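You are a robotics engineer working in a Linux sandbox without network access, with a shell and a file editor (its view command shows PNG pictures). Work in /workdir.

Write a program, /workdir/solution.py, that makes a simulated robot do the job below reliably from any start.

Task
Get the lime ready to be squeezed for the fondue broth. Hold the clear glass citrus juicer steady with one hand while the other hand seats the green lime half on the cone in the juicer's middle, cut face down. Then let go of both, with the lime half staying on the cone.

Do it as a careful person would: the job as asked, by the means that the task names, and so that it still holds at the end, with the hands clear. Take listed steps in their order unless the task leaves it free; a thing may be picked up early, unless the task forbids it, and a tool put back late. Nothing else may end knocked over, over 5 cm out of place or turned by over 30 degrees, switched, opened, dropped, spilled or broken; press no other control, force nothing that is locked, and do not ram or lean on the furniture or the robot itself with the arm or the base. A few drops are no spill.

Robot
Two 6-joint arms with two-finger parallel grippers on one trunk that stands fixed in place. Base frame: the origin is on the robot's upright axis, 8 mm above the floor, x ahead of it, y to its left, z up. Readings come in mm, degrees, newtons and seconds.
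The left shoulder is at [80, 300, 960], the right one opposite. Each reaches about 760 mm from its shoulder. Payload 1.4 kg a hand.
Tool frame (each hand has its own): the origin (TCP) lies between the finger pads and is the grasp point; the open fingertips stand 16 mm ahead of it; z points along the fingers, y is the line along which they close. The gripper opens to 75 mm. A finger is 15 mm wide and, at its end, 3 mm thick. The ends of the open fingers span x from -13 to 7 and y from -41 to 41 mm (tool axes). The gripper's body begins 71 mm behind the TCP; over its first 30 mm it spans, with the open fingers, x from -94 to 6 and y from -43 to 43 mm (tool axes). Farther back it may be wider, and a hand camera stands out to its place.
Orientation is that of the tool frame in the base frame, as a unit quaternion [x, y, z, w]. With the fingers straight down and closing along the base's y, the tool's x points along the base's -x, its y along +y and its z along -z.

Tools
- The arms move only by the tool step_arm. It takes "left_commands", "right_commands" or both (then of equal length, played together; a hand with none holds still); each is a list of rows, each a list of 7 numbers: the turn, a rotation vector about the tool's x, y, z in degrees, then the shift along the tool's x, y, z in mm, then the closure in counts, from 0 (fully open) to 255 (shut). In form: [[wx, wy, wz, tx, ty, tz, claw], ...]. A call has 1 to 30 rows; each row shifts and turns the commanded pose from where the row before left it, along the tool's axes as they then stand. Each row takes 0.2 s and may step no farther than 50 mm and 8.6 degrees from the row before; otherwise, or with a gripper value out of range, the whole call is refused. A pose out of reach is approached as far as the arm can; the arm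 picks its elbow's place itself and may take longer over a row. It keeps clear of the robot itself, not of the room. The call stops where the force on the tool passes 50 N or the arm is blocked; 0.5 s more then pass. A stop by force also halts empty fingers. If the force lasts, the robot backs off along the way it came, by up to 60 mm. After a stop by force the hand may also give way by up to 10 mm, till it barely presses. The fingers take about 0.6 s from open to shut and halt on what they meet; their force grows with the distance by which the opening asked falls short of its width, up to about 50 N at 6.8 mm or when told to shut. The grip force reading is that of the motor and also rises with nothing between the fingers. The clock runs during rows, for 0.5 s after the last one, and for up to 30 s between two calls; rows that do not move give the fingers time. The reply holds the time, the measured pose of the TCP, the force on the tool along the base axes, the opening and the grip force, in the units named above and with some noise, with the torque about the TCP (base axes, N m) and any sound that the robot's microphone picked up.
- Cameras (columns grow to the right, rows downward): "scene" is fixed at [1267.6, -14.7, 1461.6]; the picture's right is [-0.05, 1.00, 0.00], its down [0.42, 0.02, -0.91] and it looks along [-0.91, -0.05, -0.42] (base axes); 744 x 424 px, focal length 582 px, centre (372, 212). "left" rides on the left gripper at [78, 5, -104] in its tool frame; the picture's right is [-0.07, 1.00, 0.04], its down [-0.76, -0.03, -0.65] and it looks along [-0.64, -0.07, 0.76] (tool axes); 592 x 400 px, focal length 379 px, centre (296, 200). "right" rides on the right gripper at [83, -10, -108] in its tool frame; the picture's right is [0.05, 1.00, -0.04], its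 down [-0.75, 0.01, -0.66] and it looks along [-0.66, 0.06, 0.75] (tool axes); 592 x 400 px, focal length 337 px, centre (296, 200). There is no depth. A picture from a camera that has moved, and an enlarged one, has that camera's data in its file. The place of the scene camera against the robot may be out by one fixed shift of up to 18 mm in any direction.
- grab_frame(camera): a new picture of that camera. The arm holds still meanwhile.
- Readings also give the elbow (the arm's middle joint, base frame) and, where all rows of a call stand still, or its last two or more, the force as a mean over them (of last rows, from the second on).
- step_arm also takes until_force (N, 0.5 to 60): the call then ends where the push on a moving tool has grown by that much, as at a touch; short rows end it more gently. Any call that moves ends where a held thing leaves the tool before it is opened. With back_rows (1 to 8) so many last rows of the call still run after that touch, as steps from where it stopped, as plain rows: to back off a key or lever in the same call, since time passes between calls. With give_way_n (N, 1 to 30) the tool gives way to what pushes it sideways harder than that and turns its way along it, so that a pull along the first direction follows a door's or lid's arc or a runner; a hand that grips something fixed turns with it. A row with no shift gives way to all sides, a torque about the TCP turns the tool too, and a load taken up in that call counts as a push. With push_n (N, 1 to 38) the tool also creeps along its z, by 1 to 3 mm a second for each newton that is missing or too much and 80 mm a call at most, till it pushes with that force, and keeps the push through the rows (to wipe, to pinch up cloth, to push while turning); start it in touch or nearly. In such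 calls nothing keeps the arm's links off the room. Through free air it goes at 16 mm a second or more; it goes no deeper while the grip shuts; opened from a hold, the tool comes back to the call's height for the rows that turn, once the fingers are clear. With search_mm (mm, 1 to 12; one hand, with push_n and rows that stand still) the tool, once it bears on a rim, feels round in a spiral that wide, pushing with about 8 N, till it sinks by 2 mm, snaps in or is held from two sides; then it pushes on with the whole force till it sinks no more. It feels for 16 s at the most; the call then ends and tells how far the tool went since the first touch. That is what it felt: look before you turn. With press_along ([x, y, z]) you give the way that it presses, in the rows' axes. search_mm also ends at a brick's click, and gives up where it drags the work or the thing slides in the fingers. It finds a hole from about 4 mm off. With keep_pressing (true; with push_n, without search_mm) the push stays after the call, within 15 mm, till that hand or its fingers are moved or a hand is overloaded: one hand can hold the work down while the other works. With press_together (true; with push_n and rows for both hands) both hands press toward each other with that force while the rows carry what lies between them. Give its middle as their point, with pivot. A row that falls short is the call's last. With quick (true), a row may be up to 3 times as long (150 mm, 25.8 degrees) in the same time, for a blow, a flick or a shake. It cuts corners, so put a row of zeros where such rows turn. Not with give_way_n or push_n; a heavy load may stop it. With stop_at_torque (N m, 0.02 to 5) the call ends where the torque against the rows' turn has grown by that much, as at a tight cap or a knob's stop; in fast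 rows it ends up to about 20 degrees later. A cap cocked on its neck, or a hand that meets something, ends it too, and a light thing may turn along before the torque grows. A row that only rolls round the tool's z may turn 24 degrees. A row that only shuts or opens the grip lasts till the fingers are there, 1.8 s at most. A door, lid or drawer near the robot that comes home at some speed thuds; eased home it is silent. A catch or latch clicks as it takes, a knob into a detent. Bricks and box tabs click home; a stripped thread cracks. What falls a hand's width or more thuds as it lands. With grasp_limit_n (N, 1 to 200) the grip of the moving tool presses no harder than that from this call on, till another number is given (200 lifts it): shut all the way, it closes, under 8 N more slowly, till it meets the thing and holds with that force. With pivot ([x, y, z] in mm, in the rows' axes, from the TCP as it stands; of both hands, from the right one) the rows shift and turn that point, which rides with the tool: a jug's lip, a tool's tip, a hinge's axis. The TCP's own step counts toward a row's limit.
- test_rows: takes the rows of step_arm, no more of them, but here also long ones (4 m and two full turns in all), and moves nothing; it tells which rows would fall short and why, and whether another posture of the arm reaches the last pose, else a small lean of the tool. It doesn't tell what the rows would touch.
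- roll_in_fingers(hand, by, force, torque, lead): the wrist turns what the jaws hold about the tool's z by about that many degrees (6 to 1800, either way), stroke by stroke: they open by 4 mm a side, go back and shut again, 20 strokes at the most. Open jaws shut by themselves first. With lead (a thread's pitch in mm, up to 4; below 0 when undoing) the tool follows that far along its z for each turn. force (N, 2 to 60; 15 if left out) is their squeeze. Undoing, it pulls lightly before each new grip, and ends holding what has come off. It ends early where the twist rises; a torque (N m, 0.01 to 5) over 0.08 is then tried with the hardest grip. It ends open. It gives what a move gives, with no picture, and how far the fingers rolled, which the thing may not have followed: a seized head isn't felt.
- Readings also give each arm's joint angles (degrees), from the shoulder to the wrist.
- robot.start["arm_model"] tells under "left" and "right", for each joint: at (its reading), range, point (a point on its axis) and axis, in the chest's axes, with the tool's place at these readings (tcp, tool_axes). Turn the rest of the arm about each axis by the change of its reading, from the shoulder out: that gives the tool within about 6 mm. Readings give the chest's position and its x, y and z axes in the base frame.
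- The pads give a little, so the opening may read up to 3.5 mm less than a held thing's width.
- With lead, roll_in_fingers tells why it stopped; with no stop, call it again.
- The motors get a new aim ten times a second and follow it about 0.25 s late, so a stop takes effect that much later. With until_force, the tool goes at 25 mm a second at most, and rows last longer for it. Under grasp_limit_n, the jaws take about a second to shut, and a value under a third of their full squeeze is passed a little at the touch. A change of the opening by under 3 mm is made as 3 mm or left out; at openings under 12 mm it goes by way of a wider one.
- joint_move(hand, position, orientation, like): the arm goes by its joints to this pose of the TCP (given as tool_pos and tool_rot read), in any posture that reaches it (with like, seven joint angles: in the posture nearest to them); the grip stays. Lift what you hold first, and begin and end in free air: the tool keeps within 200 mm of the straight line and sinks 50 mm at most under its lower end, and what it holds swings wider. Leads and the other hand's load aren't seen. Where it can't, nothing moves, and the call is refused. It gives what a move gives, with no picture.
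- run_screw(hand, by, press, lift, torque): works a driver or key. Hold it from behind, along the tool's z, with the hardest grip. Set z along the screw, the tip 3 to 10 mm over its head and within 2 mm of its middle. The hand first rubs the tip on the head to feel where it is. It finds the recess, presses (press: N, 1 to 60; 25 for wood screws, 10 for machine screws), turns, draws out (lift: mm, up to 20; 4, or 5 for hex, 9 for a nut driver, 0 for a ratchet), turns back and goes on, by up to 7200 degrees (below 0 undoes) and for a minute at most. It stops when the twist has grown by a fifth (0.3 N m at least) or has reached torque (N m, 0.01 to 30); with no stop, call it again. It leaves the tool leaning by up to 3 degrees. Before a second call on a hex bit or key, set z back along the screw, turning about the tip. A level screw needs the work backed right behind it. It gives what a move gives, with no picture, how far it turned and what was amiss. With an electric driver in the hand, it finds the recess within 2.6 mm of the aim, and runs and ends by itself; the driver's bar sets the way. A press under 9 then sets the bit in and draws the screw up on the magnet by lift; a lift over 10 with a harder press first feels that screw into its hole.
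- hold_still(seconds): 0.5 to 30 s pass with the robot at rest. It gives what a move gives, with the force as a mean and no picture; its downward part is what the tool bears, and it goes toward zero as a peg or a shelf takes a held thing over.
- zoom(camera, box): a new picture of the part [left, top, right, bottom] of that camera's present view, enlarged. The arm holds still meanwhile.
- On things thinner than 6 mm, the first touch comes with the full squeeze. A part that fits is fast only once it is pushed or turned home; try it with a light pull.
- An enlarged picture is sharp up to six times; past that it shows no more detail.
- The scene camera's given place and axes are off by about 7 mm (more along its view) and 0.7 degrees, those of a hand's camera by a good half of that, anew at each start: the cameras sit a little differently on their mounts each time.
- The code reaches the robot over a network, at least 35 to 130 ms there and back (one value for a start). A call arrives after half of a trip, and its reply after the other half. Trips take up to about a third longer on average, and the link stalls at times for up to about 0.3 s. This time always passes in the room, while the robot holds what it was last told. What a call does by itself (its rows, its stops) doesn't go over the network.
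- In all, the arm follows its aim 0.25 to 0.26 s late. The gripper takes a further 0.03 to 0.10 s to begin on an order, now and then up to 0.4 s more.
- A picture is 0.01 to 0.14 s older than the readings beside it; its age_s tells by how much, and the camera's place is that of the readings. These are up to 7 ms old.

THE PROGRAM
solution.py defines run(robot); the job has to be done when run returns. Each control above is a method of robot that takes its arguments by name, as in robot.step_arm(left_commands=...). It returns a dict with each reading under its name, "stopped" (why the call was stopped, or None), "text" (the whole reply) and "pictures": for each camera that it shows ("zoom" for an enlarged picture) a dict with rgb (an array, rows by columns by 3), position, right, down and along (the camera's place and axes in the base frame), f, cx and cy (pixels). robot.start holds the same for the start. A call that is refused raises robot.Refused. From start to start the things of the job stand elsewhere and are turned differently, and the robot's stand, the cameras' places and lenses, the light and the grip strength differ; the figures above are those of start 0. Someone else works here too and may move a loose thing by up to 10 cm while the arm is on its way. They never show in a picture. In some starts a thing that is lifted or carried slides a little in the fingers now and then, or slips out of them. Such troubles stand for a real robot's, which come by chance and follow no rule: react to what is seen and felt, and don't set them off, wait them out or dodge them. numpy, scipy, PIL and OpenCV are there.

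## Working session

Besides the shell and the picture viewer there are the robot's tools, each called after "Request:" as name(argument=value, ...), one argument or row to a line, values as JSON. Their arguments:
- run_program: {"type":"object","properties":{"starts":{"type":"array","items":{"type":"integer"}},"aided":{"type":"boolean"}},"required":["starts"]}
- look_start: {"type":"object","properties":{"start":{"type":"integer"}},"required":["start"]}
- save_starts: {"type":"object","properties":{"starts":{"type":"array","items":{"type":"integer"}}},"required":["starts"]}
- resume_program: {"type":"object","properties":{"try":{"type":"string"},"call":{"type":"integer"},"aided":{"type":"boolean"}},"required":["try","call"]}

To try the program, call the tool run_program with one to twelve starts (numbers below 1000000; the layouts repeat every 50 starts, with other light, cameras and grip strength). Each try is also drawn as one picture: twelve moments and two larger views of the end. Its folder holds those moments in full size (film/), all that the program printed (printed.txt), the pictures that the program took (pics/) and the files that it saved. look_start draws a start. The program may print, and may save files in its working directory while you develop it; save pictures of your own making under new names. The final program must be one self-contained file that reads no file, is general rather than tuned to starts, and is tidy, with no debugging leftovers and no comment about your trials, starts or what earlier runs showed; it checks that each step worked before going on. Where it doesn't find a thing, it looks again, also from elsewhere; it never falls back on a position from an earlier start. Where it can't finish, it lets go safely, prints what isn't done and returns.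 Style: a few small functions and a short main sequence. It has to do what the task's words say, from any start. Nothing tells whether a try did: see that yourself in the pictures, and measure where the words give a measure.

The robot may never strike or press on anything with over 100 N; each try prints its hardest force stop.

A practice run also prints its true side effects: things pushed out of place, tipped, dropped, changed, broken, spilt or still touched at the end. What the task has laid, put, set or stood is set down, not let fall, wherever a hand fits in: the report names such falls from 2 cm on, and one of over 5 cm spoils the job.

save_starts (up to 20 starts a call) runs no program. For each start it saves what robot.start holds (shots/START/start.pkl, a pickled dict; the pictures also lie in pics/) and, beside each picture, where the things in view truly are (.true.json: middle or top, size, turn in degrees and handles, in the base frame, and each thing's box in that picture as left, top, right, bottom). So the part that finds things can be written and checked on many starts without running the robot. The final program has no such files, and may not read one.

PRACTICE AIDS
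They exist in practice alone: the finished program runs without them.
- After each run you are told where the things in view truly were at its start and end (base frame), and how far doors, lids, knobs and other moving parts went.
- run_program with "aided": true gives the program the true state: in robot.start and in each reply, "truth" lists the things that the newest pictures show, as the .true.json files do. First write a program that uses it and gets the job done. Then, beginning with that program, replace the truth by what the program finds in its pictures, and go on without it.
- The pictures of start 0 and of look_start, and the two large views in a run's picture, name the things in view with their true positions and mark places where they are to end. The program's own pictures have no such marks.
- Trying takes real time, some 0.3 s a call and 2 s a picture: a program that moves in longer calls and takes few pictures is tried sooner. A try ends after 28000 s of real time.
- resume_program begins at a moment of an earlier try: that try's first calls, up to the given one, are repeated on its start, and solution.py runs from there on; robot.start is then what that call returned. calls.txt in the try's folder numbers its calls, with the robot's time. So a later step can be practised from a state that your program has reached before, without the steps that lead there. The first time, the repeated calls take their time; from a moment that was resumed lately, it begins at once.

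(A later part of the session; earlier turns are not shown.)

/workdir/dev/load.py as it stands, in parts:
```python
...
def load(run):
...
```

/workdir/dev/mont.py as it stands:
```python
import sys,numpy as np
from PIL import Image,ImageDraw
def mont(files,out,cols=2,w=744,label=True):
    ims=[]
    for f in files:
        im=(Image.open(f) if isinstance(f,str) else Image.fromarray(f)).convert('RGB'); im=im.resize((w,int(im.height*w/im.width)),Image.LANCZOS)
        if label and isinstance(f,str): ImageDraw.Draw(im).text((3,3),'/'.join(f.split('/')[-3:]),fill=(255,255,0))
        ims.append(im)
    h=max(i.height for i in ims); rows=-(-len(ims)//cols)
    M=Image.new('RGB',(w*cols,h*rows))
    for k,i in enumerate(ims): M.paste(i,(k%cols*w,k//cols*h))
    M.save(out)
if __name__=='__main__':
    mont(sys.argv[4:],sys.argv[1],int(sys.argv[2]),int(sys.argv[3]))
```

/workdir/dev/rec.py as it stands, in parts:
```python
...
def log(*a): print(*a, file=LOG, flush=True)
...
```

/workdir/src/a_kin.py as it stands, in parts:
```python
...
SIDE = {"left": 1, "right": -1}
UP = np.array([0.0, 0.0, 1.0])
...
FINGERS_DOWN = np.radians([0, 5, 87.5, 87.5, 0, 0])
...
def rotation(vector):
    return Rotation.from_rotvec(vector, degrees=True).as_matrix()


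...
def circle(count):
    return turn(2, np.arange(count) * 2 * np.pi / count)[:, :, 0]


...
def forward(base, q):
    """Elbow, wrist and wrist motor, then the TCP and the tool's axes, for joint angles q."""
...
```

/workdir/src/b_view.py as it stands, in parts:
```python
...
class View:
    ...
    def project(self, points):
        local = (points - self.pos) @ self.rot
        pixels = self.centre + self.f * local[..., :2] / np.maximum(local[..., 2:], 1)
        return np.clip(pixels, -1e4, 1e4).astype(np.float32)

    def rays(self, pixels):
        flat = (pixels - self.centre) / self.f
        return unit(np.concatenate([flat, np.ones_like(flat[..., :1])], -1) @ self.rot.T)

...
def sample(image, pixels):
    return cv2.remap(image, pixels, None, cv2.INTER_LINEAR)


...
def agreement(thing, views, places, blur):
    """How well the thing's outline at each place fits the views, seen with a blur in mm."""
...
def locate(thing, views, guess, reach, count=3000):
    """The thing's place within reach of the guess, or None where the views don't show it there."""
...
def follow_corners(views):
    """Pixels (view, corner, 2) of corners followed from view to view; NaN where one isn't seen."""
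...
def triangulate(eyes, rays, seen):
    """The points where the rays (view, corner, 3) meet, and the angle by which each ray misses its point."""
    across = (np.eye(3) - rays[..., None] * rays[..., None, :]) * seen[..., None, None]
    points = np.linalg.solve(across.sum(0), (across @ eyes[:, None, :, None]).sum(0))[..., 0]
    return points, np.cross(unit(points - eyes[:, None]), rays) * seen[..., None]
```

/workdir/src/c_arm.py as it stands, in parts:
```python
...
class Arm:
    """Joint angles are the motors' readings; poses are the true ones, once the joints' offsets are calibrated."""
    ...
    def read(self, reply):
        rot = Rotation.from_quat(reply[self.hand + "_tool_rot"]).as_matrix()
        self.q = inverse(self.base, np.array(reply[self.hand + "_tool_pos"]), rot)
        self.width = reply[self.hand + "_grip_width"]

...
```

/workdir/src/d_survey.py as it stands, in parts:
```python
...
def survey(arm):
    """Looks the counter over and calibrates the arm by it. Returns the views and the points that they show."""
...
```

Request:
run_program(
  starts=[1,4,6,13,14,19,22,24,27,33],
  aided=true,
)

```text
start 1: the program ran to its end; ended at 50 s after 52 calls; force stops 0; side effects: none; picture: runs/009_start1/film.png
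truly, at the start (base frame, mm): glass citrus juicer middle [439.0, 202.0, 1004.0], turned 151.0 degrees; lime half middle [539.0, -20.0, 994.0], turned -45.0 degrees; juicer cone top [444.0, 211.0, 1007.0], turned -70.0 degrees; four zone key middle [372.0, 460.0, 982.0], slid to -0.0 (shut 0.0, open 2.0); curry jar middle [465.0, 440.0, 1036.0], turned -108.0 degrees; lid middle [465.0, 440.0, 1084.0], turned -108.0 degrees; paprika jar middle [568.0, 402.0, 1036.0], turned -15.0 degrees; washing-up liquid bottle middle [507.0, -238.0, 1097.0], turned -89.0 degrees; wooden spoon middle [569.0, -403.0, 985.0], turned 1.0 degrees; lid middle [507.0, -238.0, 1211.0], turned -89.0 degrees; top utensil unit drawer middle [587.0, 100.0, 847.0], slid to 0.0 (shut 0.0, open 510.0); spring onion middle [691.0, 187.0, 1010.0], turned -83.0 degrees; fondue pot middle [619.0, -641.0, 1033.0], turned -63.0 degrees; spring onion middle [737.0, 171.0, 1010.0], turned -83.0 degrees
truly, at the end (base frame, mm): glass citrus juicer middle [439.0, 202.0, 1004.0], turned 151.0 degrees; lime half middle [539.0, -20.0, 994.0], turned -45.0 degrees; juicer cone top [444.0, 211.0, 1007.0], turned -70.0 degrees; lid middle [507.0, -238.0, 1211.0], turned -89.0 degrees; washing-up liquid bottle middle [507.0, -238.0, 1097.0], turned -89.0 degrees; lid middle [465.0, 440.0, 1084.0], turned -108.0 degrees; lid middle [568.0, 402.0, 1084.0], turned -15.0 degrees; curry jar middle [465.0, 440.0, 1036.0], turned -108.0 degrees; paprika jar middle [568.0, 402.0, 1036.0], turned -15.0 degrees; four zone key middle [372.0, 460.0, 982.0], slid to -0.0 (shut 0.0, open 2.0); wooden spoon middle [569.0, -403.0, 985.0], turned 1.0 degrees; spring onion middle [691.0, 187.0, 1010.0], turned -83.0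 degrees; lemongrass stalk middle [715.0, -228.0, 982.0], turned -7.0 degrees
truly, parts that move: four zone key slides from 0 (shut) to 2 (open) mm: -0 at the start, -0 to -0 on the way, -0 at the end; top utensil unit drawer slides from 0 (shut) to 510 (open) mm: 0 at the start, 0 to 0 on the way, 0 at the end; three zone key slides from 0 (shut) to 2 (open) mm: -0 at the start, -0 to -0 on the way, -0 at the end; two zone key slides from 0 (shut) to 2 (open) mm: -0 at the start, -0 to -0 on the way, -0 at the end

start 4: the program ran to its end; ended at 48 s after 52 calls; force stops 0; side effects: none; picture: runs/009_start4/film.png
truly, at the start (base frame, mm): glass citrus juicer middle [545.0, -59.0, 967.0], turned 131.0 degrees; lime half middle [391.0, -85.0, 957.0], turned 17.0 degrees; juicer cone top [553.0, -52.0, 970.0], turned -90.0 degrees; four zone key middle [423.0, 430.0, 946.0], slid to -0.0 (shut 0.0, open 2.0); three zone key middle [424.0, 477.0, 946.0], slid to -0.0 (shut 0.0, open 2.0); two zone key middle [425.0, 523.0, 946.0], slid to -0.0 (shut 0.0, open 2.0); fragrant rice box middle [559.0, 205.0, 1029.0], turned -100.0 degrees; wooden spoon middle [498.0, -426.0, 949.0], turned -7.0 degrees; lid middle [486.0, -252.0, 1039.0], turned 116.0 degrees; cumin jar middle [486.0, -252.0, 993.0], turned 116.0 degrees; fondue pot middle [514.0, -660.0, 995.0], turned -71.0 degrees; top utensil unit drawer middle [581.0, 55.0, 815.0], slid to 0.0 (shut 0.0, open 494.0); spring onion middle [693.0, 105.0, 972.0], turned -87.0 degrees
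truly, at the end (base frame, mm): glass citrus juicer middle [545.0, -59.0, 967.0], turned 131.0 degrees; lime half middle [391.0, -85.0, 957.0], turned 17.0 degrees; juicer cone top [553.0, -52.0, 970.0], turned -90.0 degrees; lid middle [486.0, -252.0, 1039.0], turned 116.0 degrees; cumin jar middle [486.0, -252.0, 993.0], turned 116.0 degrees; fragrant rice box middle [559.0, 205.0, 1029.0], turned -100.0 degrees; wooden spoon middle [498.0, -426.0, 949.0], turned -7.0 degrees; four zone key middle [423.0, 430.0, 946.0], slid to -0.0 (shut 0.0, open 2.0); three zone key middle [424.0, 477.0, 946.0], slid to -0.0 (shut 0.0, open 2.0); lemongrass stalk middle [661.0, -280.0, 946.0], turned 8.0 degrees; lemongrass stalk middle [664.0, -229.0, 946.0], turned -3.0 degrees
truly, parts that move: four zone key slides from 0 (shut) to 2 (open) mm: -0 at the start, -0 to -0 on the way, -0 at the end; three zone key slides from 0 (shut) to 2 (open) mm: -0 at the start, -0 to -0 on the way, -0 at the end; two zone key slides from 0 (shut) to 2 (open) mm: -0 at the start, -0 to -0 on the way, -0 at the end; top utensil unit drawer slides from 0 (shut) to 494 (open) mm: 0 at the start, 0 to 0 on the way, 0 at the end

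start 6: the program ran to its end; ended at 45 s after 52 calls; force stops 0; side effects: none; picture: runs/009_start6/film.png
truly, at the start (base frame, mm): glass citrus juicer middle [537.0, 282.0, 966.0], turned 8.0 degrees; lime half middle [589.0, -146.0, 957.0], turned 102.0 degrees; juicer cone top [538.0, 272.0, 969.0], turned 147.0 degrees; fondue pot middle [555.0, -564.0, 994.0], turned -75.0 degrees; lid middle [498.0, -213.0, 1038.0], turned -137.0 degrees; curry jar middle [498.0, -213.0, 992.0], turned -137.0 degrees; wooden spoon middle [553.0, -330.0, 948.0], turned -11.0 degrees
truly, at the end (base frame, mm): glass citrus juicer middle [537.0, 282.0, 966.0], turned 8.0 degrees; lime half middle [589.0, -146.0, 957.0], turned 102.0 degrees; juicer cone top [538.0, 272.0, 969.0], turned 147.0 degrees; lid middle [498.0, -213.0, 1038.0], turned -137.0 degrees; curry jar middle [498.0, -213.0, 992.0], turned -137.0 degrees; wooden spoon middle [553.0, -330.0, 948.0], turned -11.0 degrees

start 13: the program ran to its end; ended at 47 s after 52 calls; force stops 0; side effects: none; picture: runs/009_start13/film.png
truly, at the start (base frame, mm): glass citrus juicer middle [414.0, 96.0, 847.0], turned -140.0 degrees; lime half middle [361.0, -37.0, 839.0], turned -74.0 degrees; juicer cone top [409.0, 103.0, 850.0], turned -1.0 degrees; lid middle [557.0, 239.0, 911.0], turned 101.0 degrees; funnel middle [441.0, 364.0, 884.0], turned 108.0 degrees; paprika jar middle [557.0, 239.0, 870.0], turned 101.0 degrees; four zone key middle [356.0, 400.0, 829.0], slid to -0.0 (shut 0.0, open 1.0); pepper mill middle [565.0, -40.0, 905.0], turned 38.0 degrees; three zone key middle [353.0, 441.0, 829.0], slid to -0.0 (shut 0.0, open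 1.0); two zone key middle [351.0, 483.0, 829.0], slid to -0.0 (shut 0.0, open 1.0); spring onion middle [645.0, 172.0, 852.0], turned -89.0 degrees; top utensil unit drawer middle [523.0, 81.0, 712.0], slid to 0.0 (shut 0.0, open 438.0); wooden spoon middle [485.0, -350.0, 831.0], turned -2.0 degrees; spring onion middle [682.0, 155.0, 852.0], turned -89.0 degrees; lemongrass stalk middle [644.0, -157.0, 828.0], turned 15.0 degrees; lemongrass stalk middle [646.0, -205.0, 828.0], turned 18.0 degrees
truly, at the end (base frame, mm): glass citrus juicer middle [414.0, 96.0, 847.0], turned -140.0 degrees; lime half middle [361.0, -37.0, 839.0], turned -74.0 degrees; juicer cone top [409.0, 103.0, 850.0], turned -1.0 degrees; lid middle [557.0, 239.0, 911.0], turned 101.0 degrees
truly, parts that move: four zone key slides from 0 (shut) to 1 (open) mm: -0 at the start, -0 to -0 on the way, -0 at the end; three zone key slides from 0 (shut) to 1 (open) mm: -0 at the start, -0 to -0 on the way, -0 at the end; two zone key slides from 0 (shut) to 1 (open) mm: -0 at the start, -0 to -0 on the way, -0 at the end; top utensil unit drawer slides from 0 (shut) to 438 (open) mm: 0 at the start, 0 to 0 on the way, 0 at the end

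start 14: the program ran to its end; ended at 50 s after 54 calls; force stops 0; side effects: none; picture: runs/009_start14/film.png
truly, at the start (base frame, mm): glass citrus juicer middle [631.0, 110.0, 962.0], turned -153.0 degrees; lime half middle [789.0, -48.0, 952.0], turned 117.0 degrees; juicer cone top [627.0, 119.0, 965.0], turned -14.0 degrees; four zone key middle [552.0, 394.0, 941.0], slid to -0.0 (shut 0.0, open 2.0); fragrant rice box middle [627.0, -242.0, 1031.0], turned -24.0 degrees; paprika jar middle [565.0, 351.0, 993.0], turned -48.0 degrees; three zone key middle [548.0, 440.0, 941.0], slid to -0.0 (shut 0.0, open 2.0); two zone key middle [544.0, 487.0, 941.0], slid to -0.0 (shut 0.0, open 2.0); lid middle [565.0, 351.0, 1039.0], turned -48.0 degrees; one zone key middle [540.0, 534.0, 941.0], slid to -0.0 (shut 0.0, open 2.0); wooden spoon middle [714.0, -453.0, 944.0], turned -1.0 degrees; coriander jar middle [670.0, 319.0, 993.0], turned -103.0 degrees; lid middle [670.0, 319.0, 1039.0], turned -103.0 degrees; lemongrass stalk middle [822.0, -236.0, 940.0], turned 14.0 degrees
truly, at the end (base frame, mm): glass citrus juicer middle [631.0, 110.0, 962.0], turned -153.0 degrees; lime half middle [789.0, -48.0, 952.0], turned 117.0 degrees; juicer cone top [627.0, 119.0, 965.0], turned -14.0 degrees; lid middle [565.0, 351.0, 1039.0], turned -48.0 degrees; paprika jar middle [565.0, 351.0, 993.0], turned -48.0 degrees; fragrant rice box middle [627.0, -242.0, 1031.0], turned -24.0 degrees; lid middle [670.0, 319.0, 1039.0], turned -103.0 degrees; four zone key middle [552.0, 394.0, 941.0], slid to -0.0 (shut 0.0, open 2.0); coriander jar middle [670.0, 319.0, 993.0], turned -103.0 degrees; three zone key middle [548.0, 440.0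, 941.0], slid to -0.0 (shut 0.0, open 2.0); two zone key middle [544.0, 487.0, 941.0], slid to -0.0 (shut 0.0, open 2.0)
truly, parts that move: four zone key slides from 0 (shut) to 2 (open) mm: -0 at the start, -0 to -0 on the way, -0 at the end; three zone key slides from 0 (shut) to 2 (open) mm: -0 at the start, -0 to -0 on the way, -0 at the end; two zone key slides from 0 (shut) to 2 (open) mm: -0 at the start, -0 to -0 on the way, -0 at the end; one zone key slides from 0 (shut) to 2 (open) mm: -0 at the start, -0 to -0 on the way, -0 at the end

start 19: the program ran to its end; ended at 53 s after 53 calls; force stops 0; side effects: none; picture: runs/009_start19/film.png
truly, at the start (base frame, mm): glass citrus juicer middle [720.0, 78.0, 1002.0], turned 122.0 degrees; lime half middle [719.0, -99.0, 992.0], turned 138.0 degrees; juicer cone top [729.0, 83.0, 1005.0], turned -99.0 degrees; wooden spoon middle [767.0, -415.0, 984.0], turned -1.0 degrees
truly, at the end (base frame, mm): glass citrus juicer middle [720.0, 78.0, 1002.0], turned 122.0 degrees; lime half middle [719.0, -99.0, 992.0], turned 138.0 degrees; juicer cone top [729.0, 83.0, 1005.0], turned -99.0 degrees
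truly, parts that move: four zone key slides from 0 (shut) to 2 (open) mm: -0 at the start, -0 to -0 on the way, -0 at the end; three zone key slides from 0 (shut) to 2 (open) mm: -0 at the start, -0 to -0 on the way, -0 at the end

start 22: the program ran to its end; ended at 52 s after 53 calls; force stops 0; side effects: none; picture: runs/009_start22/film.png
truly, at the start (base frame, mm): glass citrus juicer middle [595.0, 226.0, 995.0], turned -61.0 degrees; lime half middle [679.0, 10.0, 985.0], turned 48.0 degrees; juicer cone top [586.0, 222.0, 998.0], turned 78.0 degrees; wooden spoon middle [608.0, -395.0, 976.0], turned -9.0 degrees; funnel middle [627.0, 508.0, 1038.0], turned 34.0 degrees; store cupboard door middle [469.0, -470.0, 548.0], turned to 0.0 degrees (shut 0.0, open 108.0)
truly, at the end (base frame, mm): glass citrus juicer middle [595.0, 226.0, 995.0], turned -61.0 degrees; lime half middle [679.0, 10.0, 985.0], turned 48.0 degrees; juicer cone top [586.0, 222.0, 998.0], turned 78.0 degrees; wooden spoon middle [608.0, -395.0, 976.0], turned -9.0 degrees
truly, parts that move: store cupboard door turns from 0 (shut) to 108 (open) degrees: 0 at the start, 0 to 0 on the way, 0 at the end

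start 24: the program ran to its end; ended at 50 s after 52 calls; force stops 0; side effects: none; picture: runs/009_start24/film.png
truly, at the start (base frame, mm): glass citrus juicer middle [522.0, 107.0, 996.0], turned 148.0 degrees; lime half middle [503.0, -121.0, 986.0], turned 135.0 degrees; juicer cone top [527.0, 116.0, 999.0], turned -73.0 degrees; funnel middle [502.0, 346.0, 1034.0], turned 121.0 degrees; wooden spoon middle [480.0, -337.0, 977.0], turned 45.0 degrees; fondue pot middle [552.0, -542.0, 1025.0], turned -68.0 degrees; top utensil unit drawer middle [578.0, 195.0, 839.0], slid to 0.0 (shut 0.0, open 508.0); spring onion middle [711.0, 274.0, 1001.0], turned -87.0 degrees; turmeric jar middle [584.0, -22.0, 1022.0], turned 86.0 degrees; lid middle [584.0, -22.0, 1070.0], turned 86.0 degrees
truly, at the end (base frame, mm): glass citrus juicer middle [522.0, 107.0, 996.0], turned 148.0 degrees; lime half middle [503.0, -121.0, 986.0], turned 135.0 degrees; juicer cone top [527.0, 116.0, 999.0], turned -73.0 degrees; funnel middle [502.0, 346.0, 1034.0], turned 121.0 degrees; wooden spoon middle [480.0, -337.0, 977.0], turned 45.0 degrees; lid middle [584.0, -22.0, 1070.0], turned 86.0 degrees; turmeric jar middle [584.0, -22.0, 1022.0], turned 86.0 degrees; lemongrass stalk middle [634.0, -101.0, 974.0], turned -1.0 degrees; fondue pot middle [552.0, -542.0, 1025.0], turned -68.0 degrees; spring onion middle [711.0, 274.0, 1001.0], turned -87.0 degrees
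truly, parts that move: top utensil unit drawer slides from 0 (shut) to 508 (open) mm: 0 at the start, 0 to 0 on the way, 0 at the end

start 27: the program ran to its end; ended at 52 s after 54 calls; force stops 0; side effects: none; picture: runs/009_start27/film.png
truly, at the start (base frame, mm): glass citrus juicer middle [560.0, 124.0, 975.0], turned -105.0 degrees; lime half middle [747.0, 29.0, 965.0], turned -114.0 degrees; juicer cone top [551.0, 126.0, 978.0], turned 34.0 degrees; four zone key middle [511.0, 480.0, 953.0], slid to -0.0 (shut 0.0, open 2.0); three zone key middle [506.0, 527.0, 953.0], slid to -0.0 (shut 0.0, open 2.0); wooden spoon middle [689.0, -362.0, 956.0], turned 0.0 degrees; two zone key middle [501.0, 574.0, 953.0], slid to -0.0 (shut 0.0, open 2.0); turmeric jar middle [656.0, 309.0, 1001.0], turned 82.0 degrees; one zone key middle [496.0, 620.0, 953.0], slid to -0.0 (shut 0.0, open 2.0); lid middle [656.0, 309.0, 1047.0], turned 82.0 degrees; store cupboard door middle [566.0, -455.0, 541.0], turned to 0.0 degrees (shut 0.0, open 108.0); lemongrass stalk middle [807.0, -209.0, 953.0], turned 21.0 degrees; top utensil unit drawer middle [714.0, 127.0, 822.0], slid to 0.0 (shut 0.0, open 496.0)
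truly, at the end (base frame, mm): glass citrus juicer middle [560.0, 124.0, 975.0], turned -105.0 degrees; lime half middle [747.0, 29.0, 965.0], turned -114.0 degrees; juicer cone top [551.0, 126.0, 978.0], turned 34.0 degrees; lid middle [656.0, 309.0, 1047.0], turned 82.0 degrees; turmeric jar middle [656.0, 309.0, 1001.0], turned 82.0 degrees; lid middle [725.0, 167.0, 1047.0], turned -13.0 degrees; four zone key middle [511.0, 480.0, 953.0], slid to -0.0 (shut 0.0, open 2.0)
truly, parts that move: four zone key slides from 0 (shut) to 2 (open) mm: -0 at the start, -0 to -0 on the way, -0 at the end; three zone key slides from 0 (shut) to 2 (open) mm: -0 at the start, -0 to -0 on the way, -0 at the end; two zone key slides from 0 (shut) to 2 (open) mm: -0 at the start, -0 to -0 on the way, -0 at the end; one zone key slides from 0 (shut) to 2 (open) mm: -0 at the start, -0 to -0 on the way, -0 at the end; store cupboard door turns from 0 (shut) to 108 (open) degrees: 0 at the start, 0 to 0 on the way, 0 at the end; top utensil unit drawer slides from 0 (shut) to 496 (open) mm: 0 at the start, 0 to 0 on the way, 0 at the end

start 33: the program ran to its end; ended at 52 s after 54 calls; force stops 0; side effects: none; picture: runs/009_start33/film.png
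truly, at the start (base frame, mm): glass citrus juicer middle [754.0, 121.0, 988.0], turned 172.0 degrees; lime half middle [666.0, -166.0, 978.0], turned 108.0 degrees; juicer cone top [755.0, 132.0, 991.0], turned -49.0 degrees; cumin jar middle [596.0, 269.0, 1015.0], turned -126.0 degrees; lid middle [596.0, 269.0, 1063.0], turned -126.0 degrees; measuring jug middle [710.0, 439.0, 1045.0], turned -24.0 degrees; chilli sauce bottle middle [609.0, -12.0, 1058.0], turned -100.0 degrees; store cupboard door middle [559.0, -505.0, 541.0], turned to 0.0 degrees (shut 0.0, open 108.0); lid middle [609.0, -12.0, 1150.0], turned -100.0 degrees
truly, at the end (base frame, mm): glass citrus juicer middle [754.0, 121.0, 988.0], turned 172.0 degrees; lime half middle [666.0, -166.0, 978.0], turned 108.0 degrees; juicer cone top [755.0, 132.0, 991.0], turned -49.0 degrees; lid middle [596.0, 269.0, 1063.0], turned -126.0 degrees; lid middle [609.0, -12.0, 1150.0], turned -100.0 degrees; cumin jar middle [596.0, 269.0, 1015.0], turned -126.0 degrees; chilli sauce bottle middle [609.0, -12.0, 1058.0], turned -100.0 degrees
truly, parts that move: store cupboard door turns from 0 (shut) to 108 (open) degrees: 0 at the start, 0 to 0 on the way, 0 at the end
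```

```bash
cd /workdir
cat > dev/replay.py <<'E'
import glob,pickle,sys,time,json
for f in sorted(glob.glob('/workdir/src/[a-z]_*.py')): exec(compile(open(f).read(),f,'exec'))
sys.path.insert(0,'/workdir/dev')
from mont import mont
np.set_printoptions(precision=1,suppress=True,linewidth=190)
class Replay:
    """plays back the pictures of a run in order; a move returns the readings that go with the next picture"""
    def __init__(s,run):
        s.calls=pickle.load(open(f'/workdir/runs/{run}/calls.pkl','rb'));s.start=s.calls[0][2];s.pics=[i for i,c in enumerate(s.calls) if c[0]=='grab_frame'];s.n=0
        s.T={}
        for c in s.calls[:56][::-1]:
            for t in c[2].get('truth',[]): s.T.setdefault(t['name'],t)
        if s.T:
            J=s.T['glass citrus juicer'];s.z0=J['foot_top_z'][0]
            s.J=np.array([*s.T['juicer cone']['top'][:2],s.z0,J['size'][1]/157]);s.L=np.array([*s.T['lime half']['centre'][:2],s.z0,s.J[3]])
    def step_arm(s,**kw):
        i=s.pics[min(s.n,len(s.pics)-1)]
        while s.calls[i][0]!='step_arm': i-=1
        return s.calls[i][2]
    def grab_frame(s,camera): s.n+=1;return s.calls[s.pics[s.n-1]][2]
E
cat > dev/u1.py <<'E'
exec(open('dev/replay.py').read())
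out={}
for s in (1,4,6,13,14,19,22,24,27,33):
    r=Replay(f'009_start{s}');S=[]
    for h in SIDE:
        a=Arm(r,h);t0=time.time();V,P=survey(a);t1=time.time()
        J=locate(Juicer,V,r.J,np.array([15,15,15,.05]));L=locate(Lime,V,r.L,np.array([15,15,15,.08]))
        f=lambda T,p,t:'None' if p is None else f'{(p-t)*[1,1,1,100]} {agreement(T,V,p[None],.7)[0]:.2f}'
        print(s,h[0],np.degrees(a.offsets[3:]),len(P),'J',f(Juicer,J,r.J),'L',f(Lime,L,r.L),'%.1f %.1f'%(t1-t0,time.time()-t1))
        a.robot=None;S.append((a,V,P))
    out[s]=S,r.T,r.J,r.L
pickle.dump(out,open('dev/S.pkl','wb'))
E
python3 dev/u1.py; cat runs/009*/log.txt | cut -c1-150 | head -5
```

```text
1 l [ 2.9  0.3 -0.8] 735 J [ 1.7 -3.9  0.1 -3.9] 0.63 L [-0.1 -2.2 -1.  -1.2] 0.78 3.7 2.0
1 r [2.5 0.1 0.9] 350 J [-6.4 -7.8  3.4  5. ] 0.49 L [-3.8 -7.5  5.9 -4.2] 0.70 2.6 2.0
4 l [-2.1 -2.3  0.1] 714 J [-5.7 11.5  8.1 -2.7] 0.61 L [-2.4 13.7 13.  -1.8] 1.01 2.7 1.9
4 r [ 2.4 -1.  -0.7] 775 J [ 2.  -1.8  2.7 -3.2] 0.67 L [ 5.   1.7  2.1 -2. ] 0.80 4.2 2.0
6 l [ 1.6 -1.5  0.2] 566 J [-4.4  0.5  4.9 -5. ] 0.72 L [-10.2  10.8   7.2  -5.9] 0.82 4.3 2.1
6 r [ 2.1 -1.2  2.5] 580 J [ -6.  -15.    7.6  -1.6] 0.56 L [-12.5  -6.6  12.6  -4. ] 0.73 3.5 1.9
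13 l [-0.9  0.3 -4. ] 620 J [-6.8  3.1  5.4 -4.9] 0.81 L [-4.9  5.5  6.3 -5.1] 0.89 3.3 2.0
13 r [-1.8 -3.5 -2.1] 658 J [ 1.3 -9.1  5.8 -5. ] 0.80 L [ 0.8 -6.9  5.6 -2.4] 0.92 3.5 1.9
14 l [2.5 1.  0.8] 665 J [  3.1   0.4 -10.2   1.7] 0.62 L [ 5.3  2.6 -5.  -0.4] 0.89 2.7 2.1
14 r [ 2.   1.3 -4. ] 565 J [-8.3 -8.   1.3 -4.5] 0.62 L [-10.1  -4.1  -3.2   0.1] 0.81 2.4 1.7
19 l [ 2.4  2.  -2.1] 739 J [-8.2 15.   9.2 -4.9] 0.56 L [-2.7 15.   4.6 -4. ] 0.83 1.8 1.3
19 r [ 2.2 -0.3  2. ] 510 J [-10.5 -11.5   5.3  -5. ] 0.52 L [-14.7  -9.4   5.8  -2.2] 0.87 0.9 1.2
22 l [-6.6 -0.3  1.2] 681 J [15.  -3.4 -2.3 -2. ] 0.59 L [15.  -5.2  0.   0.4] 0.75 1.6 1.3
22 r [0.2 2.2 3.5] 573 J [ 3.9  6.2 -1.2 -1.4] 0.56 L [ 5.5  2.5 -4.8 -2.2] 0.83 1.8 1.2
24 l [-1.   0.3  2.9] 776 J [ 7.9  1.9 -3.  -2.5] 0.76 L [ 8.7 -0.8 -3.3 -3.9] 0.64 1.3 1.2
24 r [-2.  -2.1  2.8] 733 J [ 1.1 -3.4 -1.7 -3.1] 0.61 L [ 0.3  0.5 -2.2 -1.6] 0.75 1.8 1.2
27 l [ 0.5 -0.3  2.9] 780 J [-5.6  8.3  6.9 -5. ] 0.68 L [-10.7   9.5   6.9  -5.5] 0.82 1.6 1.2
27 r [ 3.  -0.3  2. ] 521 J [-7.5 -9.7  6.  -3.7] 0.70 L [-8.9 -9.   0.3 -2.1] 0.91 0.9 1.2
33 l [-0.  -1.4 -3.1] 606 J [-14.5   6.8   6.3  -5. ] 0.57 L [-14.6  15.    6.2  -3.5] 0.67 1.4 1.3
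33 r [ 3.3  0.1 -2.2] 648 J [ -6.2 -13.1   3.1  -5. ] 0.40 L [-8.6 -5.7  3.1 -0.8] 0.86 1.7 1.2
```

```bash
cd /workdir && cat > dev/u2.py <<'E'
exec(open('dev/replay.py').read())
import os
if not os.path.exists('dev/U.pkl'):
  out={}
  for s in (1,4,6,13,14,19,22,24,27,33):
    r=Replay(f'009_start{s}')
    for h in SIDE:
        a=Arm(r,h);Q=[];lk=a.look
        def look(): Q.append(a.q);return lk()
        a.look=look;R0=a.camera.rot.copy();q0=a.q
        V,P=survey(a);px=follow_corners(V);a.camera.rot=R0
        J=locate(Juicer,V,r.J,np.array([25,25,20,.09]),8000);L=locate(Lime,V,r.L,np.array([25,25,20,.09]))
        lm=np.array([v.project(np.array([J[:3]+20*UP,L[:3]+15*UP])) for v in V])
        vis=np.array([sample(v.free,p[None])[0]>0 for v,p in zip(V,lm)]);lm[~vis]=np.nan
        px=np.concatenate([lm,px],1)
        out[s,h]=dict(q=np.array(Q),q0=q0,cam=a.camera.pos,seen=np.isfinite(px[...,0]),rays=a.camera.rays(np.nan_to_num(px)),T=np.array([r.J[:3]+20*UP,r.L[:3]+15*UP]),
            size=[p[3]/r.J[3]*np.linalg.norm(t[:3]-V[5].pos)/np.linalg.norm(p[:3]-V[5].pos) for p,t in((J,r.J),(L,r.L))])
  pickle.dump(out,open('dev/U.pkl','wb'))
U=pickle.load(open('dev/U.pkl','rb'));X=[]
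for (s,h),d in U.items():
    base=np.array([60,300*SIDE[h],960.]);q=d['q'];seen=d['seen'];sg=np.sign(np.diff(q[:,0],prepend=q[0,0]))
    sd=np.r_[.5,.5,.5,3,1.5,2.5,[.3]*3,3,3,3,3,3,3,.2,[.1]*36]
    def geo(x):
        off=np.radians(x[:6]);*_,P,R=forward(base+forward(base,FINGERS_DOWN)[3]-forward(base,FINGERS_DOWN+off)[3]+x[12:15],q+off+np.radians(x[15])*sg[:,None]*np.eye(6)[0])
        return triangulate(P+R@(d['cam']+x[9:12]),d['rays']@(R@rotation(x[6:9]+x[16:].reshape(-1,3))).transpose(0,2,1),seen)
    def res(x):
        P,m=geo(x*sd);return np.r_[.5*np.arcsinh(1200*m[seen].ravel()),x,(P[:2]-d['T']).ravel()/1.]
    o=optimize.least_squares(res,0*sd,max_nfev=25);x=o.x*sd;X.append([*x[:16],*d['size']])
    print(s,h[0],x[:6],x[6:9],'cam',x[9:12],'base',x[12:15],'lash %.2f jit %.2f'%(x[15],x[16:].std()),'res %.1f'%abs(o.fun[-6:]).max())
print(np.mean(X,0).round(2).tolist());print(np.std(X,0).round(3).tolist())
E
python3 dev/u2.py
```

```text
1 l [-0.   0.3  0.6  2.9 -0.3 -1.3] [-0.2 -0.1 -0. ] cam [ 3.1  0.3 -5. ] base [-1.4 -0.  -1.2] lash -0.07 jit 0.06 res 0.4
1 r [-0.5  0.5  0.1  2.3 -0.1  1. ] [-0.  -0.2  0.1] cam [ 0.  -0.  -0.5] base [ 1.  5. -3.] lash -0.06 jit 0.07 res 1.2
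4 l [-0.   0.2  0.1 -2.7 -0.7  0.6] [-0.6  0.3  0. ] cam [-4.  -1.   4.9] base [-2.2  0.1 -0.8] lash -0.14 jit 0.06 res 1.7
4 r [ 0.   0.2 -0.   2.2 -1.  -0.6] [-0.1  0.  -0. ] cam [ 0.7  0.  -1.9] base [-3.1 -2.1 -1.2] lash -0.09 jit 0.06 res 1.2
6 l [ 0.3  0.6  0.3  0.8 -1.1  0.3] [-0.4 -0.   0. ] cam [ 2.3 -1.9  0.2] base [-1.3 -1.8  1. ] lash -0.08 jit 0.07 res 0.4
6 r [ 0.3  0.4  0.2  1.  -1.5  2.3] [-0.1 -0.1 -0. ] cam [ 4.4  1.9 -1.2] base [-1.   1.1 -2. ] lash -0.13 jit 0.08 res 0.9
13 l [ 0.1  0.8  0.2 -1.2  0.2 -4.2] [-0.6 -0.  -0.1] cam [ 3.5  2.4 -3.6] base [ 1.5 -0.9  0.1] lash -0.06 jit 0.07 res 0.9
13 r [ 0.3  0.8 -0.  -1.9 -3.5 -1.8] [0.4 0.2 0.1] cam [ 0.7 -3.1 -2.5] base [-1.8  2.3 -1.4] lash -0.09 jit 0.07 res 0.6
14 l [-0.4  0.2  0.2  3.   1.5  0.7] [-0.1  0.1 -0. ] cam [-2.1  2.5 -0.9] base [0.1 1.2 4. ] lash -0.09 jit 0.07 res 2.7
14 r [-0.2  0.7  0.3  1.6  1.  -4. ] [ 0.  -0.1 -0. ] cam [ 0.8 -1.9 -1.5] base [0.4 1.3 3.3] lash -0.08 jit 0.05 res 1.7
19 l [-0.7  0.2  0.2  1.6  2.9 -1.9] [ 0.2  0.2 -0. ] cam [-0.8 -0.9  5.9] base [-0.5 -2.2 -0.9] lash -0.14 jit 0.06 res 1.1
19 r [ 0.5  0.5  0.3  1.8 -0.5  1.9] [0.2 0.2 0.1] cam [-0.1 -2.9  3.6] base [ 2.4 -0.1  0.6] lash -0.11 jit 0.05 res 1.2
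22 l [-0.  -0.3 -0.6 -5.9 -0.4  1. ] [-0.9  0.2  0.1] cam [-2.3 -4.  -5.2] base [-3.7  0.7 -1.3] lash -0.02 jit 0.12 res 0.5
22 r [ 0.3 -0.9 -0.8  2.4  1.2  3.7] [1.3 0.5 0.3] cam [-11.9   0.7   2.3] base [-2.2 -2.2 -5.5] lash 0.01 jit 0.14 res 1.2
24 l [-0.1  0.5 -0.1 -0.6  0.7  2.8] [0. 0. 0.] cam [-3.   1.1 -0.1] base [-2.9 -0.8 -0.3] lash -0.09 jit 0.06 res 0.2
24 r [ 0.2  0.7  0.1 -1.8 -1.7  3. ] [ 0.2 -0.   0.1] cam [ 2.3 -3.3 -5.6] base [-0.8  0.6  0.7] lash -0.07 jit 0.08 res 0.6
27 l [ 0.1  0.3  0.1 -0.2  0.5  3. ] [-0.2  0.1  0.1] cam [-0.4 -1.   3.5] base [-1.3 -1.6 -1.1] lash -0.12 jit 0.05 res 1.1
27 r [ 0.1  0.6  0.2  2.9 -0.7  1.9] [0.4 0.  0.1] cam [-0.5 -2.7 -0.1] base [1.9 1.7 0.4] lash -0.03 jit 0.07 res 1.7
33 l [ 0.3  0.5  0.2 -0.9 -0.9 -3. ] [ 0.2 -0.1 -0.1] cam [ 2. -0.  3.] base [-0.7 -2.9 -0.1] lash -0.09 jit 0.04 res 0.5
33 r [ 0.5  0.4  0.2  2.7 -0.4 -2.4] [ 0.3  0.1 -0.1] cam [1.8 0.4 0.1] base [-0.5 -0.5  1.8] lash -0.11 jit 0.05 res 0.6
[0.04, 0.35, 0.08, 0.5, -0.24, 0.16, -0.0, 0.06, 0.03, -0.17, -0.68, -0.23, -0.8, -0.05, -0.34, -0.08, 0.98, 0.98]
[0.307, 0.378, 0.299, 2.287, 1.321, 2.367, 0.44, 0.151, 0.083, 3.441, 1.886, 3.23, 1.61, 1.838, 2.034, 0.038, 0.026, 0.017]
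```

```bash
cd /workdir && cat > dev/u3.py <<'E'
exec(open('dev/replay.py').read())
D=pickle.load(open('dev/S.pkl','rb'));ims=[]
Y,Z=np.meshgrid(np.arange(-45,45,.33),np.arange(30,-75,-.33));G=np.dstack([0*Y,Y,Z])
for s in (1,4,13,19,22,24):
    for a,V,P in D[s][0]:
        m=np.mean([v.rgb for v in V],0).astype(np.uint8);im=sample(m,a.camera.project(G));im=(255*(im/255.)**.6).astype(np.uint8)
        im[:,136]=(255,0,0)
        for z in(16,0,-20,-40,-60): im[int((30-z)/.33),::3]=(255,255,0)
        ims.append(im)
mont(ims,'dev/v.png',6,273)
E
python3 dev/u3.py
```

```text
(no output)
```

View /workdir/dev/v.png

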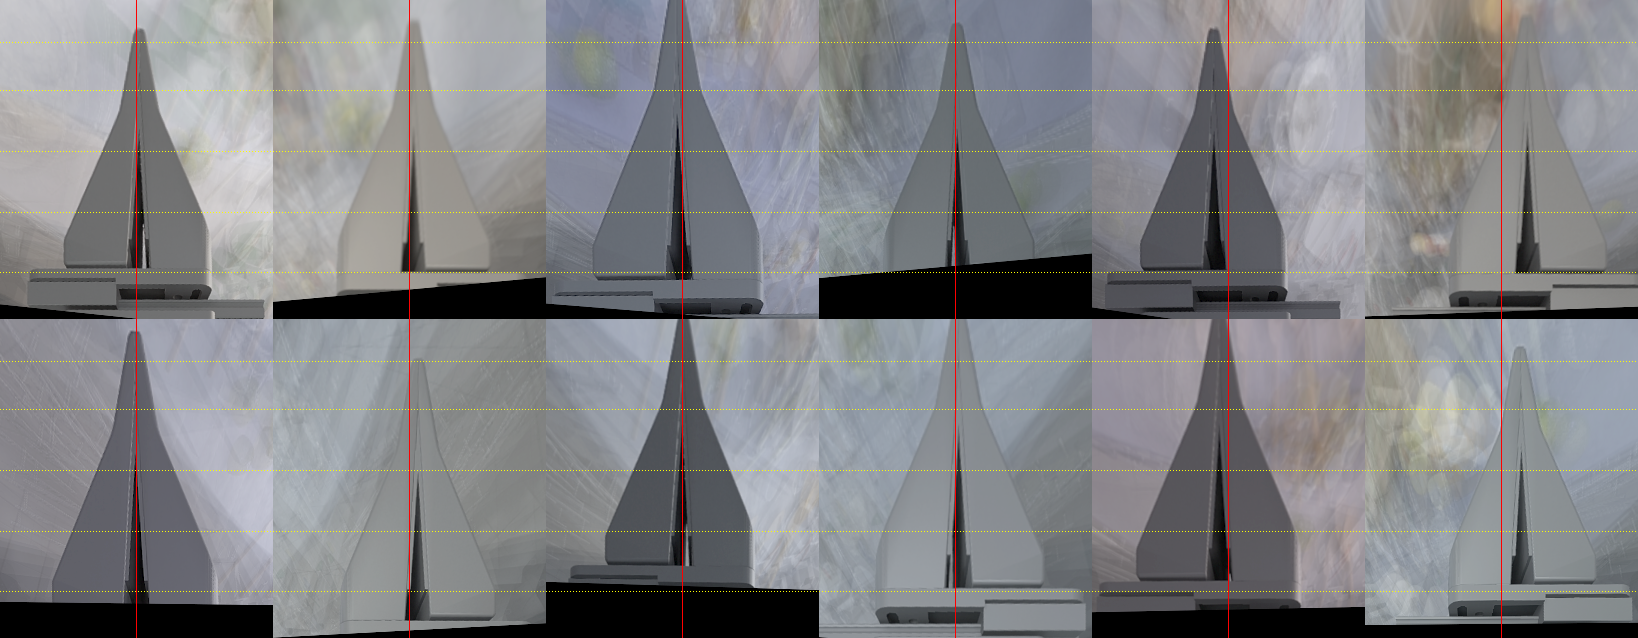

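```bash
cd /workdir && cat > dev/u4.py <<'E'
exec(open('dev/replay.py').read())
import copy
D=pickle.load(open('dev/S.pkl','rb'));ims=[]
class Fingers(Juicer):
    sure=0;prof=np.array([[0,16],[1.8,15],[6,-10.3],[22.3,-51],[22.3,-62],[0,-62.]])
    @staticmethod
    def outline(eye,places):
        p=Fingers.prof;half=np.linspace(p[:-1],p[1:],12,axis=1)[:,1:-1].reshape(-1,2);pts=np.insert(np.vstack([half,half[::-1]*[-1,1]]),0,5.5,1)
        return places[:,None,None,:3]+pts
W=[]
for s in D:
    for a,V,P in D[s][0]:
        vs=[]
        for v in V[::2]:
            w=copy.copy(a.camera);w.grey=v.grey;w.rgb=v.rgb;vs.append(w)
        W.append(vs)
Y,Z=np.meshgrid(np.arange(-30,30,.125),np.arange(24,-70,-.125));G=np.dstack([0*Y+5.5,Y,Z]);acc=0
for vs in W:
    ps=[locate(Fingers,vs,np.zeros(4),np.array([12,12,12,0])) for _ in range(2)];p=ps[0]
    print(p[:3],(ps[1]-p)[:3],'%.2f'%agreement(Fingers,vs,p[None],.3)[0],end=' | ')
    im=sample(np.mean([v.grey for v in vs],0).astype(np.float32),vs[0].project(G+p[:3]));g=np.hypot(*np.gradient(np.log(im+20)));acc=acc+np.minimum(g,.03)
im=cv2.cvtColor((acc/acc.max()*255).astype(np.uint8),cv2.COLOR_GRAY2BGR)
for x,y,z in Fingers.outline(0,np.zeros((1,4)))[0,0]: cv2.circle(im,(int((y+30)*8),int((24-z)*8)),1,(0,0,255),-1)
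cv2.imwrite('dev/v.png',im)
E
python3 dev/u4.py
```

```text
[-3.4  0.9  2.5] [-0. -0. -0.] 0.67 | [ 1.2  0.2 -1.4] [-0.1 -0.   0.1] 0.74 | [10.3  0.4 -8.9] [ 0.   0.  -0.1] 0.77 | [ 1.9  0.3 -3.4] [-0.2 -0.   0.2] 0.66 | [ 1.4  0.6 -2.2] [-0. -0.  0.] 0.68 | [ 2.2 -3.8 -6. ] [-2.2  0.1  3.2] 0.79 | [-2.9 -4.6  1.5] [-0.1 -0.1  0.1] 0.72 | [ 2.8  6.7 -3. ] [-0.1  0.   0.1] 0.57 | [ 3.2 -7.5 -2.4] [ 0. -0. -0.] 0.78 | [ 2.6  3.7 -1. ] [ 0. -0.  0.] 0.57 | [  8.1   1.4 -11.9] [ 0.  -0.  -0.1] 0.83 | [  2.9   1.1 -11.1] [ 0.  0. -0.] 0.62 | [-0.6  0.1  7.7] [-0.1  0.   0.1] 0.71 | [ 9.1 -0.  -5.1] [-0.1  0.   0.1] 0.72 | [ 6.7 -2.  -1.8] [-0.   0.   0.1] 0.82 | [-5.6 -8.4 -6.8] [ 0.   0.  -0.1] 0.30 | [ 5.4 -1.1 -9. ] [ 0.3 -0.  -0.4] 0.86 | [ 4.   2.1 -4. ] [ 0.1 -0.  -0. ] 0.73 | [ 2.9 -1.9 -6.1] [-0.   0.   0.1] 0.76 | [ 2.   1.1 -4.2] [-0.  0.  0.] 0.73 | 
```

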